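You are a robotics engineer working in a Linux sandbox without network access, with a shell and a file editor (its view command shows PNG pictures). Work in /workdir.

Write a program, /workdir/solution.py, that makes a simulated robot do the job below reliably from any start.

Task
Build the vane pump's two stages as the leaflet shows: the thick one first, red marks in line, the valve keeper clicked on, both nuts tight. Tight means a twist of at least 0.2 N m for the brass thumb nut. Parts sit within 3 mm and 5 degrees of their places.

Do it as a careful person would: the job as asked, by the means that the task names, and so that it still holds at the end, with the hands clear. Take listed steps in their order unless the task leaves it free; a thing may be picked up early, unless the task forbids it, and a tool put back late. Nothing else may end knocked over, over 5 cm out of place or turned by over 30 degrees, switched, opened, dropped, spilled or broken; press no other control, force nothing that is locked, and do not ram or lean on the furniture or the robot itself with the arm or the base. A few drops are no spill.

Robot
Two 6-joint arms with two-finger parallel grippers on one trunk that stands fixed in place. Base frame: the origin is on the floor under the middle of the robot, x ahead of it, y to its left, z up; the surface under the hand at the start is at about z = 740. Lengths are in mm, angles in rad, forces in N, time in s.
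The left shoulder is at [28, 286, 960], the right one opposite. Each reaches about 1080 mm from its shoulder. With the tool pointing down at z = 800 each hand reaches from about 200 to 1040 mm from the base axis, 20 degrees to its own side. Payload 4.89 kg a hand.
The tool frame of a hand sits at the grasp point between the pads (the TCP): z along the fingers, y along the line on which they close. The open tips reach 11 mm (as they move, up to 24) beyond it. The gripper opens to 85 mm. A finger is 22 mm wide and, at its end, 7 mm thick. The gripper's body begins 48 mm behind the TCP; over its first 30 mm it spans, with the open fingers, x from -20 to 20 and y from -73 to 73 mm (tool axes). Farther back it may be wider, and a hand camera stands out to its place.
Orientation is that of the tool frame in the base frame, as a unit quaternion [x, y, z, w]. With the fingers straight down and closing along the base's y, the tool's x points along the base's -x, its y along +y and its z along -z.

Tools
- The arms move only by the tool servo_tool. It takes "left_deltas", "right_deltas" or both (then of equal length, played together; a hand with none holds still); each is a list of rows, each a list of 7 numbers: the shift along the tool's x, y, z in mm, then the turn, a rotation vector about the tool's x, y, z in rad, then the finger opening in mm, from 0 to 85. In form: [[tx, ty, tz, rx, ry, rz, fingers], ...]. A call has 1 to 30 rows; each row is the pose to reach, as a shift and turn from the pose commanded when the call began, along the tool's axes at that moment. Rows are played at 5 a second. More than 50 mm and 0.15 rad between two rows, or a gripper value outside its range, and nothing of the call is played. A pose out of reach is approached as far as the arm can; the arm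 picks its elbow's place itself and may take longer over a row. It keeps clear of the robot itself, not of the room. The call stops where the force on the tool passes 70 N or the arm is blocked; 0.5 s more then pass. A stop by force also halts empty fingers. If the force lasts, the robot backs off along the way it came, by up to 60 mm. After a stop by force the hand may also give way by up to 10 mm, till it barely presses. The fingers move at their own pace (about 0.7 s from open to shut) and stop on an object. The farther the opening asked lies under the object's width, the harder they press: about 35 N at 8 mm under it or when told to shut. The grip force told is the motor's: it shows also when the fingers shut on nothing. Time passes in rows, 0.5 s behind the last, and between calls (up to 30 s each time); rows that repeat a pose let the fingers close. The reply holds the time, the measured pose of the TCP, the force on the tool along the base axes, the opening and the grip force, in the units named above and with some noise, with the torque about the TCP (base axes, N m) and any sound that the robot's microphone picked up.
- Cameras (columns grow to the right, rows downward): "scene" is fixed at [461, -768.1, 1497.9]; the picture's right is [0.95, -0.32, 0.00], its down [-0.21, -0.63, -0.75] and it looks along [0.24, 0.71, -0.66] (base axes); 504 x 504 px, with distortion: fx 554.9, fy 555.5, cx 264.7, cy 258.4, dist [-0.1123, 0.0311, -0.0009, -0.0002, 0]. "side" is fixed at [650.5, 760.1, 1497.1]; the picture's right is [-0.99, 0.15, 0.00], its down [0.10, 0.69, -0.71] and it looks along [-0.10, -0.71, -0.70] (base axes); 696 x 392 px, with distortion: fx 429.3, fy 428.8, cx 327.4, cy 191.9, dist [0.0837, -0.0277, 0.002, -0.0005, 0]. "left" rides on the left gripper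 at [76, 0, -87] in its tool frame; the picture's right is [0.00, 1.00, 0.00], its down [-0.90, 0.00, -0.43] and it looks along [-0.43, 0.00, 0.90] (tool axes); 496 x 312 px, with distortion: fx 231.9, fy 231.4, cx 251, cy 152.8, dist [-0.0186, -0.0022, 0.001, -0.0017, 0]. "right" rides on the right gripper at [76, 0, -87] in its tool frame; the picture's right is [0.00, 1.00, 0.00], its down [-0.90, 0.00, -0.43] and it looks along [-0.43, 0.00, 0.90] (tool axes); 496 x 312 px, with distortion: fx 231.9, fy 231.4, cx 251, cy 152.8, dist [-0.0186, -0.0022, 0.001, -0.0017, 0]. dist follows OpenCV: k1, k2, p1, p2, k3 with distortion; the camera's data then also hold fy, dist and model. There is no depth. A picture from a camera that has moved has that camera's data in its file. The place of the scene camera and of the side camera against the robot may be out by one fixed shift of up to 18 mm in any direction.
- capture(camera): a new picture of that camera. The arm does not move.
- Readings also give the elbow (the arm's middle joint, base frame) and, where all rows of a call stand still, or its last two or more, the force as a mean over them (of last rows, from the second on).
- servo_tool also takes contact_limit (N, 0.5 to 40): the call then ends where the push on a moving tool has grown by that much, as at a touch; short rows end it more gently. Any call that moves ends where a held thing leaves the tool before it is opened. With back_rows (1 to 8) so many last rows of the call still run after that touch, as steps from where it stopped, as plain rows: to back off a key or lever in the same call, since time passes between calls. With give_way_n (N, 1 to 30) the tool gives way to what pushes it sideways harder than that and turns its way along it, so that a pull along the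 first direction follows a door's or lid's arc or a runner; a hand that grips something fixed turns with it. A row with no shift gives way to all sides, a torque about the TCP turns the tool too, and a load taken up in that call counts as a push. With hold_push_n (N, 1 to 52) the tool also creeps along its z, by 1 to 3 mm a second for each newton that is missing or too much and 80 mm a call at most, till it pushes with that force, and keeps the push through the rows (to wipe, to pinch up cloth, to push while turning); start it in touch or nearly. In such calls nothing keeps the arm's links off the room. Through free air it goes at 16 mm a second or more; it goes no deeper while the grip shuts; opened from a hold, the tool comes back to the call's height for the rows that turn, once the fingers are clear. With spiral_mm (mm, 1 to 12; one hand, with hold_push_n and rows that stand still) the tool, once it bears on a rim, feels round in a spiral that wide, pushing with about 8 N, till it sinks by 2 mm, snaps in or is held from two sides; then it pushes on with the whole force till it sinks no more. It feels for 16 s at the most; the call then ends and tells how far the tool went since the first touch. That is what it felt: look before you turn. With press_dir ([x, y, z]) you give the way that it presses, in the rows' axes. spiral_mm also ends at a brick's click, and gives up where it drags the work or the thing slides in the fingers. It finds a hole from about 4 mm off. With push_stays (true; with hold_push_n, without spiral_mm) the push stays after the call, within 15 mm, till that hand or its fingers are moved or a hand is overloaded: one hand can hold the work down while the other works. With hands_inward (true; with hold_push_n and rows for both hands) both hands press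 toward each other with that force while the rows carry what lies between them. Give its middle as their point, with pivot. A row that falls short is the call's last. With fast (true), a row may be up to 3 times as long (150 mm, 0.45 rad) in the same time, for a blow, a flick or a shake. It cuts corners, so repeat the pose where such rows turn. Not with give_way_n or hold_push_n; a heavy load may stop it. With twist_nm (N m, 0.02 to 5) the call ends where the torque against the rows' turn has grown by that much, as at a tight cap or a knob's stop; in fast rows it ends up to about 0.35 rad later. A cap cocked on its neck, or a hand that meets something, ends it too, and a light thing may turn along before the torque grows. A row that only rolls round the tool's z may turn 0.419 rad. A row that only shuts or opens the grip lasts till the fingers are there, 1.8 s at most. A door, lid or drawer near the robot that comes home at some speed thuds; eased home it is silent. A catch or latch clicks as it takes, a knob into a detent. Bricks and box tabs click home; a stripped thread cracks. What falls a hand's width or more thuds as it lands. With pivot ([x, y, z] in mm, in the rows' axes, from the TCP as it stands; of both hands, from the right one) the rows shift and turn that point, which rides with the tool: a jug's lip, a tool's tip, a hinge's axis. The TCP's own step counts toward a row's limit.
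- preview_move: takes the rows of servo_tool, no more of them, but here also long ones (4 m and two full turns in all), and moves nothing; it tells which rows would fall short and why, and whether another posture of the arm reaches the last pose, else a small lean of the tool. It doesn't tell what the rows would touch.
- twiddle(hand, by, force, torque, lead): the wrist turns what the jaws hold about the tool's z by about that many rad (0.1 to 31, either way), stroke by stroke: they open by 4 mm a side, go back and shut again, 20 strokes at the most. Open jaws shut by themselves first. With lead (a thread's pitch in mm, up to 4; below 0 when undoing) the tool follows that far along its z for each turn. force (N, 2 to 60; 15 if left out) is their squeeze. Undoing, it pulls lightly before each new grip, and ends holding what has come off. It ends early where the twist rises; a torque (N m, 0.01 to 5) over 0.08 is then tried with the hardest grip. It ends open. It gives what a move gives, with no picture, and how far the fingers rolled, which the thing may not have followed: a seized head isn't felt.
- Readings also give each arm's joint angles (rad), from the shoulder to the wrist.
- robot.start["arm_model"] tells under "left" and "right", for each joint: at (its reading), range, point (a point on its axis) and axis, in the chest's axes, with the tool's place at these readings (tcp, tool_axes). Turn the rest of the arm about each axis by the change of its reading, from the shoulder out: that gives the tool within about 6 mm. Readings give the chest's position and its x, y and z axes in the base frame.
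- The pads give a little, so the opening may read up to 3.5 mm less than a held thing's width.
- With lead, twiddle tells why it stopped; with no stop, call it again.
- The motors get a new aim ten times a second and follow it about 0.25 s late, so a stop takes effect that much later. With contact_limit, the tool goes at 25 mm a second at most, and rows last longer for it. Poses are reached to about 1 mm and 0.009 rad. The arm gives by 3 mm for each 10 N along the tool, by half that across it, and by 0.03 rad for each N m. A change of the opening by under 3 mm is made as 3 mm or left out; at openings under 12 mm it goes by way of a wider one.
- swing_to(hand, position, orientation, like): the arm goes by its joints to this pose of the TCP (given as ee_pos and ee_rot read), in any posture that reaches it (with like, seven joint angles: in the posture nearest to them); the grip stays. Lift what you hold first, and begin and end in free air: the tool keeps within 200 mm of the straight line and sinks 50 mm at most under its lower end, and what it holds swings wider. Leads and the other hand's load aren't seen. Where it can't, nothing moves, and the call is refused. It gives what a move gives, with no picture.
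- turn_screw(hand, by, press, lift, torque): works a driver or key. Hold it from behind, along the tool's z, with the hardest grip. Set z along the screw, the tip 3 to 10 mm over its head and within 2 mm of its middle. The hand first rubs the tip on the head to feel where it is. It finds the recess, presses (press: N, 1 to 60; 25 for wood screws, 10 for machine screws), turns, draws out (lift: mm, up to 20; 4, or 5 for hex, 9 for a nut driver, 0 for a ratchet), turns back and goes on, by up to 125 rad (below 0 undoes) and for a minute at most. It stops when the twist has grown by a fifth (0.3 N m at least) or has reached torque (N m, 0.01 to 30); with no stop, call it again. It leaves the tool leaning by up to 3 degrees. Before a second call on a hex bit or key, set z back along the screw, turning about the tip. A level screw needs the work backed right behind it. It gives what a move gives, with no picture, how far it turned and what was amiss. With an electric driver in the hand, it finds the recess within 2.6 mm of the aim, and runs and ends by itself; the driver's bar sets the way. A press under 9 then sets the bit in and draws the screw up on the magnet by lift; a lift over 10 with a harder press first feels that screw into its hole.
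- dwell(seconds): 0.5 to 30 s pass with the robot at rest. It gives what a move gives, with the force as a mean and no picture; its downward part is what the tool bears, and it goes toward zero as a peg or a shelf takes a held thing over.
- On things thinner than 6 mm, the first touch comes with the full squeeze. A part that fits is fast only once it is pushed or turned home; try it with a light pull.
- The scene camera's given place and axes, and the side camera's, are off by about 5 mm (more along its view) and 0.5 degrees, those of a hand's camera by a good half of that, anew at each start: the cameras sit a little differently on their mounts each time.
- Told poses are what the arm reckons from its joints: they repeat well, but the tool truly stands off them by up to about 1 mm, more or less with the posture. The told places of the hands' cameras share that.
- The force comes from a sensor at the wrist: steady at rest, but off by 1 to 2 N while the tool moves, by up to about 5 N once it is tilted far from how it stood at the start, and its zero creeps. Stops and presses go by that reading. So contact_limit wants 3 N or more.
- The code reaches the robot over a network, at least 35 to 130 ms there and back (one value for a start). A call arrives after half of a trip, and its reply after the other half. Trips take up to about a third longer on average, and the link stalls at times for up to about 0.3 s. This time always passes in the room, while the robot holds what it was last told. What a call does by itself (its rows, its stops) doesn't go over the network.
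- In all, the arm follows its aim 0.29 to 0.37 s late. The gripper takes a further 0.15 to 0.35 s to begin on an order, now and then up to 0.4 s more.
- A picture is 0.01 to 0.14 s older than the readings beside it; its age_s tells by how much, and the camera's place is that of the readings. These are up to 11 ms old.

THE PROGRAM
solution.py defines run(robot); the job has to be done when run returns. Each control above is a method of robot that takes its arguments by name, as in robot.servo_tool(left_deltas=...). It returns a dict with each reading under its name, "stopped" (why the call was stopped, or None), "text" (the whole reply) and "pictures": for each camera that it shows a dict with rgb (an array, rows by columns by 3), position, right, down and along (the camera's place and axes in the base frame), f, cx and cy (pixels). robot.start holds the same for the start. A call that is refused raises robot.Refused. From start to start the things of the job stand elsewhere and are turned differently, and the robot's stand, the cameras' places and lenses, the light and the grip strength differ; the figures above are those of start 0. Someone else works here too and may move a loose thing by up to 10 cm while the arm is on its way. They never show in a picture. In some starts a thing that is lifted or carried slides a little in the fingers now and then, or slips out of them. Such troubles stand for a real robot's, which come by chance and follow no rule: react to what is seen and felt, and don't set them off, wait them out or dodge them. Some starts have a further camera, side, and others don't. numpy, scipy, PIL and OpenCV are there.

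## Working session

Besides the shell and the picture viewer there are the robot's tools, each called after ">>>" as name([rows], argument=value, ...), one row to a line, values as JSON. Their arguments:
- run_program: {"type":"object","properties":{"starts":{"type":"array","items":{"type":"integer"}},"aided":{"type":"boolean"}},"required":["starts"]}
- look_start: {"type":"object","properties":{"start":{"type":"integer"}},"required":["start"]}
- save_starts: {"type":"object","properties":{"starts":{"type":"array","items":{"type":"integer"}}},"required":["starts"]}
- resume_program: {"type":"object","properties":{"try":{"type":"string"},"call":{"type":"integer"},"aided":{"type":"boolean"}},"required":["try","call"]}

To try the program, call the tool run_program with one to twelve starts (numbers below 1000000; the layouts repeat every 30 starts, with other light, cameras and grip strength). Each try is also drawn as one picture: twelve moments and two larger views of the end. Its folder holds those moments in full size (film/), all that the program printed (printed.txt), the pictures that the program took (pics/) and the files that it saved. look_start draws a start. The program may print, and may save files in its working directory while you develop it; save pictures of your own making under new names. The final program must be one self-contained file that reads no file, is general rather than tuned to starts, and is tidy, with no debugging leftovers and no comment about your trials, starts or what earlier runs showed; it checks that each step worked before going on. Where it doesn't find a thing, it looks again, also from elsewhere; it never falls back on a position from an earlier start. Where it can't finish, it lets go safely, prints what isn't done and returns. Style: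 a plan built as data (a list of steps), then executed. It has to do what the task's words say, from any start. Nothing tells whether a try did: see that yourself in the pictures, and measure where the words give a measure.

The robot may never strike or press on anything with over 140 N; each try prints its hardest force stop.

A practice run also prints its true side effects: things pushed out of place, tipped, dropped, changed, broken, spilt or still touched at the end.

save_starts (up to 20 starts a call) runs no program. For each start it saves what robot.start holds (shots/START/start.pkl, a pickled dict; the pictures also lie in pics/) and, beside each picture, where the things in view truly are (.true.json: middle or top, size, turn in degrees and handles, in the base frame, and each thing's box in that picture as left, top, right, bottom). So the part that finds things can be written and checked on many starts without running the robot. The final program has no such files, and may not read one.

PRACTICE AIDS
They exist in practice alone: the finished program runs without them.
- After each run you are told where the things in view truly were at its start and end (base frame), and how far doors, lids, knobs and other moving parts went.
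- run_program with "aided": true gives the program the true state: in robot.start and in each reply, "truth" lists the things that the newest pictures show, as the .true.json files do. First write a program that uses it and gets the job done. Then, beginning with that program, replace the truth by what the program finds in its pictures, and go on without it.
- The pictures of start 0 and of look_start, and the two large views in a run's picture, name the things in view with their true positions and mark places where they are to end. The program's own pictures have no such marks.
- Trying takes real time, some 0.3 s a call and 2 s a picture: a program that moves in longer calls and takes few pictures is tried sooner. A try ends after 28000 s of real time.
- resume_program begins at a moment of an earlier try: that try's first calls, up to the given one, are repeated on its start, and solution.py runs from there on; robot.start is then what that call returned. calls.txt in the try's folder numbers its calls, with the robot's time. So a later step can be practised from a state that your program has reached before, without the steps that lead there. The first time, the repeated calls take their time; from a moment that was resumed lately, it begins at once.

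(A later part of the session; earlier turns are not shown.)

>>> run_program(starts=[4,5,7,12,19], aided=true)

```text
start 4: the program ran to its end; ended at 489 s after 255 calls; force stops 0; side effects: none; picture: runs/019_start4/film.png
truly, at the start (base frame, mm): thick stator middle [459.0, 198.0, 753.0], turned -168.0 degrees; thick rotor middle [751.0, 367.0, 753.0], turned 79.0 degrees; long vane middle [589.0, -149.0, 761.0], turned -114.0 degrees; long vane middle [573.0, -186.0, 761.0], turned -114.0 degrees; thin stator middle [550.0, 430.0, 749.0], turned 33.0 degrees; thin rotor middle [429.0, 325.0, 749.0], turned 172.0 degrees; short vane middle [495.0, 34.0, 749.0], turned -110.0 degrees; short vane middle [647.0, -64.0, 749.0], turned -71.0 degrees; black middle plate middle [602.0, 300.0, 745.0], turned -91.0 degrees; silver end plate middle [801.0, 465.0, 755.0], turned -117.0 degrees; exhaust valve middle [693.0, -57.0, 745.0], turned 72.0 degrees; inlet strainer middle [541.0, -12.0, 755.0], turned 57.0 degrees; blue oil baffle middle [696.0, -140.0, 756.0], turned -83.0 degrees; spacer sleeve middle [416.0, -22.0, 753.0], turned -98.0 degrees; spacer sleeve middle [714.0, 33.0, 753.0], turned 2.0 degrees; valve keeper middle [806.0, -270.0, 746.0], turned -27.0 degrees
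truly, at the end (base frame, mm): thick stator middle [621.0, 120.0, 781.0], turned -90.0 degrees; thick rotor middle [623.0, 120.0, 781.0], turned -90.0 degrees; long vane middle [623.0, 106.0, 781.0], turned -92.0 degrees; long vane middle [573.0, -186.0, 761.0], turned -114.0 degrees; thin stator middle [550.0, 430.0, 749.0], turned 33.0 degrees; thin rotor middle [429.0, 325.0, 749.0], turned 172.0 degrees; short vane middle [495.0, 34.0, 749.0], turned -110.0 degrees; short vane middle [647.0, -64.0, 749.0], turned -71.0 degrees; black middle plate middle [602.0, 300.0, 745.0], turned -91.0 degrees; silver end plate middle [801.0, 465.0, 755.0], turned -117.0 degrees; exhaust valve middle [693.0, -57.0, 745.0], turned 72.0 degrees; inlet strainer middle [541.0, -12.0, 755.0], turned 57.0 degrees; blue oil baffle middle [696.0, -140.0, 756.0], turned -83.0 degrees; spacer sleeve middle [416.0, -22.0, 753.0], turned -98.0 degrees; spacer sleeve middle [714.0, 33.0, 753.0], turned 2.0 degrees; valve keeper middle [806.0, -270.0, 746.0], turned -27.0 degrees
Stopped: no long vane was found. Not fitted: long vane, middle plate, thin stator, thin rotor, short vane, short vane, end plate, exhaust valve, valve keeper, spacer sleeve, spacer sleeve, oil baffle, thumb nut, thumb nut, inlet strainer.

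start 5: the program ran to its end; ended at 1218 s after 566 calls; force stops 0; side effects: none; picture: runs/019_start5/film.png
truly, at the start (base frame, mm): thick stator middle [675.0, 96.0, 753.0], turned -25.0 degrees; thick rotor middle [632.0, 361.0, 753.0], turned 23.0 degrees; long vane middle [420.0, -153.0, 761.0], turned -99.0 degrees; long vane middle [414.0, -193.0, 761.0], turned -99.0 degrees; thin stator middle [529.0, 202.0, 749.0], turned -36.0 degrees; thin rotor middle [436.0, 395.0, 749.0], turned -89.0 degrees; short vane middle [713.0, -249.0, 749.0], turned 28.0 degrees; short vane middle [405.0, -82.0, 749.0], turned -37.0 degrees; black middle plate middle [401.0, 145.0, 745.0], turned 84.0 degrees; silver end plate middle [437.0, 314.0, 755.0], turned 180.0 degrees; exhaust valve middle [664.0, -143.0, 745.0], turned -22.0 degrees; inlet strainer middle [462.0, -418.0, 755.0], turned -2.0 degrees; blue oil baffle middle [639.0, -254.0, 756.0], turned -62.0 degrees; spacer sleeve middle [463.0, -72.0, 753.0], turned -118.0 degrees; spacer sleeve middle [717.0, 5.0, 753.0], turned 149.0 degrees; valve keeper middle [709.0, -55.0, 746.0], turned -142.0 degrees
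truly, at the end (base frame, mm): thick stator middle [570.0, 20.0, 781.0], turned -90.0 degrees; thick rotor middle [574.0, 20.0, 781.0], turned -90.0 degrees; long vane middle [574.0, 5.0, 781.0], turned 90.0 degrees; long vane middle [574.0, 35.0, 781.0], turned 89.0 degrees; thin stator middle [571.0, 20.0, 813.0], turned -90.0 degrees; thin rotor middle [574.0, 20.0, 813.0], turned 90.0 degrees; short vane middle [573.0, 5.0, 813.0], turned 90.0 degrees; black middle plate middle [571.0, 20.0, 799.0], turned -90.0 degrees; silver end plate middle [570.0, 20.0, 837.0], turned -90.0 degrees; exhaust valve middle [554.0, 20.0, 839.0], turned 39.0 degrees; inlet strainer middle [570.0, -63.0, 765.0], turned 118.0 degrees; blue oil baffle middle [570.0, 20.0, 862.0], turned 90.0 degrees; spacer sleeve middle [570.0, -16.0, 847.0], turned -88.0 degrees; spacer sleeve middle [570.0, 56.0, 847.0], turned 158.0 degrees; valve keeper middle [554.0, 20.0, 851.0], turned -142.0 degrees; brass thumb nut middle [570.0, -16.0, 872.0], turned 69.0 degrees
The pump is built.

start 7: the program ran to its end; ended at 1480 s after 701 calls; force stops 0; side effects: none; picture: runs/019_start7/film.png
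truly, at the start (base frame, mm): thick stator middle [735.0, 333.0, 753.0], turned 172.0 degrees; thick rotor middle [801.0, 140.0, 753.0], turned -170.0 degrees; long vane middle [514.0, -149.0, 761.0], turned -90.0 degrees; long vane middle [514.0, -189.0, 761.0], turned -90.0 degrees; thin stator middle [526.0, 56.0, 749.0], turned 152.0 degrees; thin rotor middle [694.0, 224.0, 749.0], turned -140.0 degrees; short vane middle [582.0, -40.0, 749.0], turned 128.0 degrees; short vane middle [477.0, -23.0, 749.0], turned 49.0 degrees; black middle plate middle [523.0, 197.0, 745.0], turned 98.0 degrees; silver end plate middle [514.0, 352.0, 755.0], turned 19.0 degrees; exhaust valve middle [605.0, 196.0, 745.0], turned 149.0 degrees; inlet strainer middle [570.0, -310.0, 755.0], turned -56.0 degrees; blue oil baffle middle [668.0, -264.0, 756.0], turned -57.0 degrees; spacer sleeve middle [445.0, -2.0, 753.0], turned 84.0 degrees; spacer sleeve middle [799.0, -27.0, 753.0], turned -119.0 degrees; valve keeper middle [509.0, -327.0, 746.0], turned -93.0 degrees
truly, at the end (base frame, mm): thick stator middle [671.0, 20.0, 781.0], turned -90.0 degrees; thick rotor middle [674.0, 20.0, 781.0], turned 90.0 degrees; long vane middle [674.0, 5.0, 781.0], turned 90.0 degrees; long vane middle [673.0, 34.0, 781.0], turned 90.0 degrees; thin stator middle [670.0, 20.0, 813.0], turned -89.0 degrees; thin rotor middle [673.0, 20.0, 813.0], turned 91.0 degrees; short vane middle [673.0, 34.0, 813.0], turned -90.0 degrees; short vane middle [674.0, 5.0, 813.0], turned 91.0 degrees; black middle plate middle [670.0, 20.0, 799.0], turned -90.0 degrees; silver end plate middle [669.0, 20.0, 837.0], turned -90.0 degrees; exhaust valve middle [653.0, 19.0, 839.0], turned 56.0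 degrees; inlet strainer middle [669.0, -63.0, 765.0], turned 60.0 degrees; blue oil baffle middle [670.0, 20.0, 862.0], turned -90.0 degrees; spacer sleeve middle [669.0, -16.0, 847.0], turned 84.0 degrees; spacer sleeve middle [670.0, 56.0, 847.0], turned -114.0 degrees; valve keeper middle [653.0, 20.0, 851.0], turned -4.0 degrees
The pump is built.

start 12: the program ran to its end; ended at 1631 s after 752 calls; force stops 0; side effects: none; picture: runs/019_start12/film.png
truly, at the start (base frame, mm): thick stator middle [667.0, 241.0, 753.0], turned -56.0 degrees; thick rotor middle [526.0, 248.0, 753.0], turned 100.0 degrees; long vane middle [431.0, -131.0, 761.0], turned -93.0 degrees; long vane middle [429.0, -171.0, 761.0], turned -93.0 degrees; thin stator middle [405.0, 418.0, 749.0], turned 76.0 degrees; thin rotor middle [424.0, 167.0, 749.0], turned -84.0 degrees; short vane middle [554.0, -39.0, 759.0], turned -128.0 degrees; short vane middle [489.0, -267.0, 749.0], turned -96.0 degrees; black middle plate middle [434.0, 260.0, 745.0], turned -16.0 degrees; silver end plate middle [596.0, 371.0, 755.0], turned -164.0 degrees; exhaust valve middle [444.0, 66.0, 745.0], turned -51.0 degrees; inlet strainer middle [557.0, -330.0, 755.0], turned -14.0 degrees; blue oil baffle middle [541.0, -236.0, 756.0], turned -94.0 degrees; spacer sleeve middle [366.0, 147.0, 753.0], turned -119.0 degrees; spacer sleeve middle [492.0, -102.0, 753.0], turned -57.0 degrees; valve keeper middle [345.0, -40.0, 746.0], turned 137.0 degrees
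truly, at the end (base frame, mm): thick stator middle [570.0, 71.0, 781.0], turned -90.0 degrees; thick rotor middle [574.0, 70.0, 781.0], turned -90.0 degrees; long vane middle [574.0, 85.0, 781.0], turned 89.0 degrees; long vane middle [573.0, 56.0, 781.0], turned 89.0 degrees; thin stator middle [571.0, 71.0, 813.0], turned -90.0 degrees; thin rotor middle [574.0, 71.0, 813.0], turned 90.0 degrees; short vane middle [574.0, 85.0, 813.0], turned 90.0 degrees; short vane middle [574.0, 55.0, 813.0], turned 90.0 degrees; black middle plate middle [570.0, 71.0, 799.0], turned -90.0 degrees; silver end plate middle [569.0, 70.0, 837.0], turned -90.0 degrees; exhaust valve middle [553.0, 70.0, 839.0], turned -139.0 degrees; inlet strainer middle [571.0, -11.0, 765.0], turned 97.0 degrees; blue oil baffle middle [570.0, 71.0, 862.0], turned -90.0 degrees; spacer sleeve middle [570.0, 106.0, 847.0], turned -178.0 degrees; spacer sleeve middle [570.0, 35.0, 847.0], turned -23.0 degrees; valve keeper middle [553.0, 70.0, 851.0], turned 172.0 degrees
The pump is built.

start 19: the program ran to its end; ended at 1396 s after 605 calls; force stops 0; side effects: none; picture: runs/019_start19/film.png
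truly, at the start (base frame, mm): thick stator middle [723.0, 254.0, 753.0], turned 99.0 degrees; thick rotor middle [629.0, 425.0, 753.0], turned -128.0 degrees; long vane middle [553.0, -176.0, 761.0], turned -89.0 degrees; long vane middle [554.0, -216.0, 761.0], turned -89.0 degrees; thin stator middle [502.0, 426.0, 749.0], turned 74.0 degrees; thin rotor middle [608.0, 237.0, 749.0], turned 41.0 degrees; short vane middle [386.0, -14.0, 746.0], turned -58.0 degrees; short vane middle [464.0, -86.0, 749.0], turned 75.0 degrees; black middle plate middle [446.0, -21.0, 745.0], turned 14.0 degrees; silver end plate middle [456.0, 298.0, 755.0], turned 110.0 degrees; exhaust valve middle [473.0, -330.0, 745.0], turned 171.0 degrees; inlet strainer middle [583.0, -425.0, 755.0], turned -20.0 degrees; blue oil baffle middle [656.0, -140.0, 756.0], turned -107.0 degrees; spacer sleeve middle [663.0, 206.0, 753.0], turned 60.0 degrees; spacer sleeve middle [714.0, -53.0, 753.0], turned -21.0 degrees; valve keeper middle [687.0, -249.0, 746.0], turned -68.0 degrees
truly, at the end (base frame, mm): thick stator middle [620.0, 70.0, 781.0], turned -91.0 degrees; thick rotor middle [624.0, 70.0, 781.0], turned 88.0 degrees; long vane middle [624.0, 55.0, 781.0], turned 90.0 degrees; long vane middle [625.0, 84.0, 781.0], turned 86.0 degrees; thin stator middle [621.0, 70.0, 813.0], turned -90.0 degrees; thin rotor middle [624.0, 70.0, 813.0], turned -90.0 degrees; short vane middle [624.0, 84.0, 813.0], turned -90.0 degrees; short vane middle [624.0, 55.0, 813.0], turned -93.0 degrees; black middle plate middle [620.0, 70.0, 799.0], turned -90.0 degrees; silver end plate middle [619.0, 70.0, 837.0], turned -90.0 degrees; exhaust valve middle [603.0, 69.0, 839.0], turned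 -67.0 degrees; inlet strainer middle [620.0, -13.0, 765.0], turned 97.0 degrees; blue oil baffle middle [620.0, 70.0, 862.0], turned -90.0 degrees; spacer sleeve middle [619.0, 34.0, 847.0], turned 67.0 degrees; spacer sleeve middle [620.0, 106.0, 847.0], turned -21.0 degrees; valve keeper middle [603.0, 70.0, 851.0], turned -38.0 degrees
The pump is built.
```

```bash
cd /workdir; cat sm.sh; sh sm.sh 019 200 80; wc -l src/*
```

```text
# summary of a run's logs: only what is out of the ordinary
for d in runs/$1_start*; do echo "#### $d: $(tail -1 $d/printed.txt | cut -c1-110)"; awk '/^=====/{h=$0; p=0; next} /SLIPPED|DROP|seek|descent stopped|\[.to.,/ { if(!p) print h; p=1 } p && !/^(gauge|grip|lower|spiral|twiddle|press|mark|  !)/' $d/log.txt | cut -c1-${2:-190} | head -${3:-40}; done
#### runs/019_start12: The pump is built.
===== thick stator call 54
SLIPPED [653.2, 214.6, 866.5]
seek [[[662.3, 236.0, 753.6], 0.76, 0]] ['TRUE', [[[662.0, 235.0, 753.0], 0]]]
inspect thick stator 0.74 0 [662.8, 236.0, 753.5] TRUE [-0.8, -1.0, -0.5] yaw -180 tilt 0
hold left 2.9 seat width 58 tool [-0.0, 0.0, 34.7] [0.0, 0.0, -1.0]
hover 0.73 [0.2, -0.3, 0.0]
placed 2 [0.3, 0.6, 0.3] 0.74 TRUE [-0.3, 0.3, 0.0] yaw 0 tilt 0
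===== thick rotor call 117
SLIPPED [527.6, 248.3, 806.6]
seek [[[524.2, 246.1, 753.2], 0.72, 0], [[307.2, 214.1, 757.9], 0.65, 90], [[333.2, 307.8, 757.9], 0.51, 90], [[554.2, 78.6, 812.0], 0.28, 90]] ['TRUE', [[[524.0, 246.0, 753.0], 0]]]
inspect thick rotor 0.69 0 [524.7, 246.0, 753.1] TRUE [-0.7, 0.0, -0.1] yaw 0 tilt 0
hold left 3.5 seat width 35.5 tool [0.0, -0.0, 40.5] [-0.0, 0.0, -1.0]
hover 0.78 [-0.2, 0.5, 0.0]
placed 2 [0.6, 0.5, 0.5] 0.7 TRUE [0.2, 0.3, 0.2] yaw 180 tilt 0
===== valve keeper call 429
seek [[[440.9, -43.8, 745.9], 0.73, 0]] ['TRUE', [[[441.0, -44.0, 746.0], 0]]]
inspect valve keeper 0.8 0 [441.7, -43.9, 745.7] TRUE [-0.7, -0.1, 0.3] yaw 143 tilt 0
hold right 1.5 seat width 14 tool [-0.0, 0.0, 27.9] [0.0, 0.0, -1.0]
hover 0.74 [-0.1, 0.6, 0.0]
placed 2 [0.4, -0.3, -2.2] 0.61 TRUE [-0.3, -0.6, 0.0] yaw 172 tilt 0
===== oil baffle call 548
SLIPPED [568.8, 46.9, 912.0]
placed 2 [0.8, -0.1, 12.6] 0.02 TRUE [101.7, 45.3, -120.0] yaw -41 tilt 0
seek [[[671.9, 116.6, 742.1], 0.81, 0], [[665.6, 113.1, 755.8], 0.27, 0]] ['TRUE', [[[672.0, 116.0, 742.0], 0]]]
inspect oil baffle 0.85 0 [672.2, 116.6, 742.3] TRUE [-0.2, -0.6, -0.3] yaw 0 tilt 0
hold left 89.6 seat width 44 tool [-22.0, 0.0, 21.9] [0.0, 0.0, -1.0]
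hover 0.83 [0.4, 0.4, 0.0]
descent stopped [-0.5, -0.7, 7.1] [0.3, -0.7, 1.3]
inspect oil baffle 0.83 0 [672.2, 116.6, 742.4] TRUE [-0.2, -0.6, -0.4] yaw 0 tilt 0
hold left 91.5 seat width 44 tool [-22.0, -0.0, 21.9] [-0.0, 0.0, -1.0]
hover 0.85 [-0.4, -0.3, 0.0]
descent stopped [0.1, 0.2, 7.2] [0.3, -0.3, 1.2]
inspect oil baffle 0.84 0 [672.2, 116.5, 742.5] TRUE [-0.2, -0.5, -0.5] yaw 0 tilt 0
hold left 80.5 ['to', [670.3, 280.7, 740.0], 1.0] width 44.0 tool [-27.5, 0.0, 23.1] [-0.0, -0.0, -1.0]
hover 0.86 [-0.5, -0.1, 0.0]
descent stopped [0.1, -0.1, 5.8] [0.3, -0.4, 1.0]
inspect oil baffle 0.84 0 [672.2, 116.5, 742.6] TRUE [-0.2, -0.5, -0.6] yaw 0 tilt 0
hold left 100.0 seat width 44 tool [17.6, -0.0, 24.6] [0.2, 0.0, -0.98]
hover 0.88 [0.1, 0.5, 0.0]
placed 2 [0.1, 0.5, 1.1] 0.63 TRUE [-0.3, 0.3, 0.0] yaw 180 tilt 0
#### runs/019_start19: The pump is built.
===== short vane call 292
hold right 0.2 ['to', [419.8, -50.7, 740.2], 1.0] width 5.0 tool [-22.0, -0.0, 21.6] [0.89, 0.0, -0.46]
hover 0.66 [-0.1, 0.2, 0.0]
down [0.4, 0.1, 0.7] [0.9, 4.8, 1.2] stopped in row 7 (right hand): the force on the tool changed by as much as was asked; the commanded pose now lies on the row's line, as far along as the tool got
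inspect short vane 0.62 0 [419.8, -48.7, 748.8] TRUE [0.2, -0.3, 0.2] yaw 1 tilt 0
hold right 3.3 seat width 5 tool [2.3, 0.0, 33.9] [0.03, 0.0, -1.0]
hover 0.67 [-0.4, -0.8, 0.0]
placed 2 [0.3, -0.8, 1.3] 0.49 TRUE [0.7, 0.1, 0.5] yaw -180 tilt 0
#### runs/019_start4: Stopped: no long vane was found. Not fitted: long vane, middle plate, thin stator, thin rotor, short vane, sho
===== long vane call 142
seek [] ['TRUE', [[[623.0, 106.0, 781.0], 0], [[573.0, -186.0, 761.0], 0]]]
seek [] ['TRUE', [[[623.0, 106.0, 781.0], 0], [[573.0, -186.0, 761.0], 0]]]
seek [] ['TRUE', [[[623.0, 106.0, 781.0], 0], [[573.0, -186.0, 761.0], 0]]]
#### runs/019_start5: The pump is built.
#### runs/019_start7: The pump is built.
===== thick stator call 54
SLIPPED [722.0, 254.0, 824.2]
seek [[[731.5, 307.5, 753.8], 0.74, 0], [[531.3, 67.9, 771.3], 0.28, 0]] ['TRUE', [[[730.0, 307.0, 753.0], 0]]]
inspect thick stator 0.72 0 [732.0, 307.4, 753.8] TRUE [-2.0, -0.4, -0.8] yaw -180 tilt 0
hold left 2.9 seat width 58 tool [0.0, -0.0, 34.7] [-0.0, 0.0, -1.0]
hover 0.7 [0.3, 0.1, 0.0]
placed 2 [0.8, 0.2, 0.4] 0.73 TRUE [-0.6, -0.5, 0.0] yaw 0 tilt 0
===== thin stator call 228
hold left 273.6 ['to', [476.1, 208.2, 786.0], 0.0] width 58.0 tool [44.8, 0.0, 23.3] [-0.5, 0.0, -0.87]
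hover 0.76 [0.1, -0.4, 0.0]
down [-0.1, -0.5, 2.2] [0.7, -4.4, -5.9] stopped in row 6 (left hand): the force on the tool changed by as much as was asked; the commanded pose now lies on the row's line, as far along as the tool go
inspect thin stator 0.53 90 [470.3, 199.2, 787.0] TRUE [-2.3, -1.2, -1.0] yaw -125 tilt 90
inspect thin stator 0.54 90 [470.6, 199.3, 786.8] TRUE [-2.6, -1.3, -0.8] yaw -133 tilt 90
hold left -0.2 ['to', [471.6, 200.4, 740.1], 1.0] width 58.0 tool [14.1, 0.0, 20.0] [-0.87, 0.0, -0.5]
hover 0.73 [0.0, 0.0, 0.0]
down [0.6, -0.5, 0.4] [0.5, 3.5, -3.3] stopped in row 7 (left hand): the force on the tool changed by as much as was asked; the commanded pose now lies on the row's line, as far along as the tool got
inspect thin stator 0.75 0 [472.2, 200.3, 749.7] TRUE [-2.2, -1.3, -0.7] yaw 0 tilt 0
hold left 1.8 seat width 58 tool [-0.0, 0.0, 25.7] [0.0, 0.0, -1.0]
hover 0.69 [-0.2, 0.2, 0.0]
placed 2 [0.0, -0.4, 1.1] 0.67 TRUE [-1.6, -0.5, 0.0] yaw 1 tilt 0
===== oil baffle call 550
SLIPPED [671.8, -33.0, 912.9]
seek [[[701.4, -157.7, 741.8], 0.83, 0]] ['TRUE', [[[700.0, -158.0, 742.0], 180]]]
inspect oil baffle 0.82 0 [701.4, -157.5, 742.4] TRUE [-1.4, -0.5, -0.4] yaw 0 tilt 180
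hold right 8.2 seat width 44 tool [-0.0, 0.0, 22.9] [0.0, 0.0, -1.0]
hover 0.83 [0.0, -0.5, 0.0]
placed 2 [-0.4, -0.1, 1.0] 0.63 TRUE [-1.6, -0.5, 0.0] yaw -180 tilt 180
  290 src/10_geom.py
  170 src/20_view.py
   98 src/30_parts.py
  165 src/35_search.py
  111 src/40_hand.py
   54 src/50_plan.py
  594 src/60_job.py
   75 src/dev_rec.py
  122 src/x_exp1.py
   24 src/x_run.py
 1703 total
```

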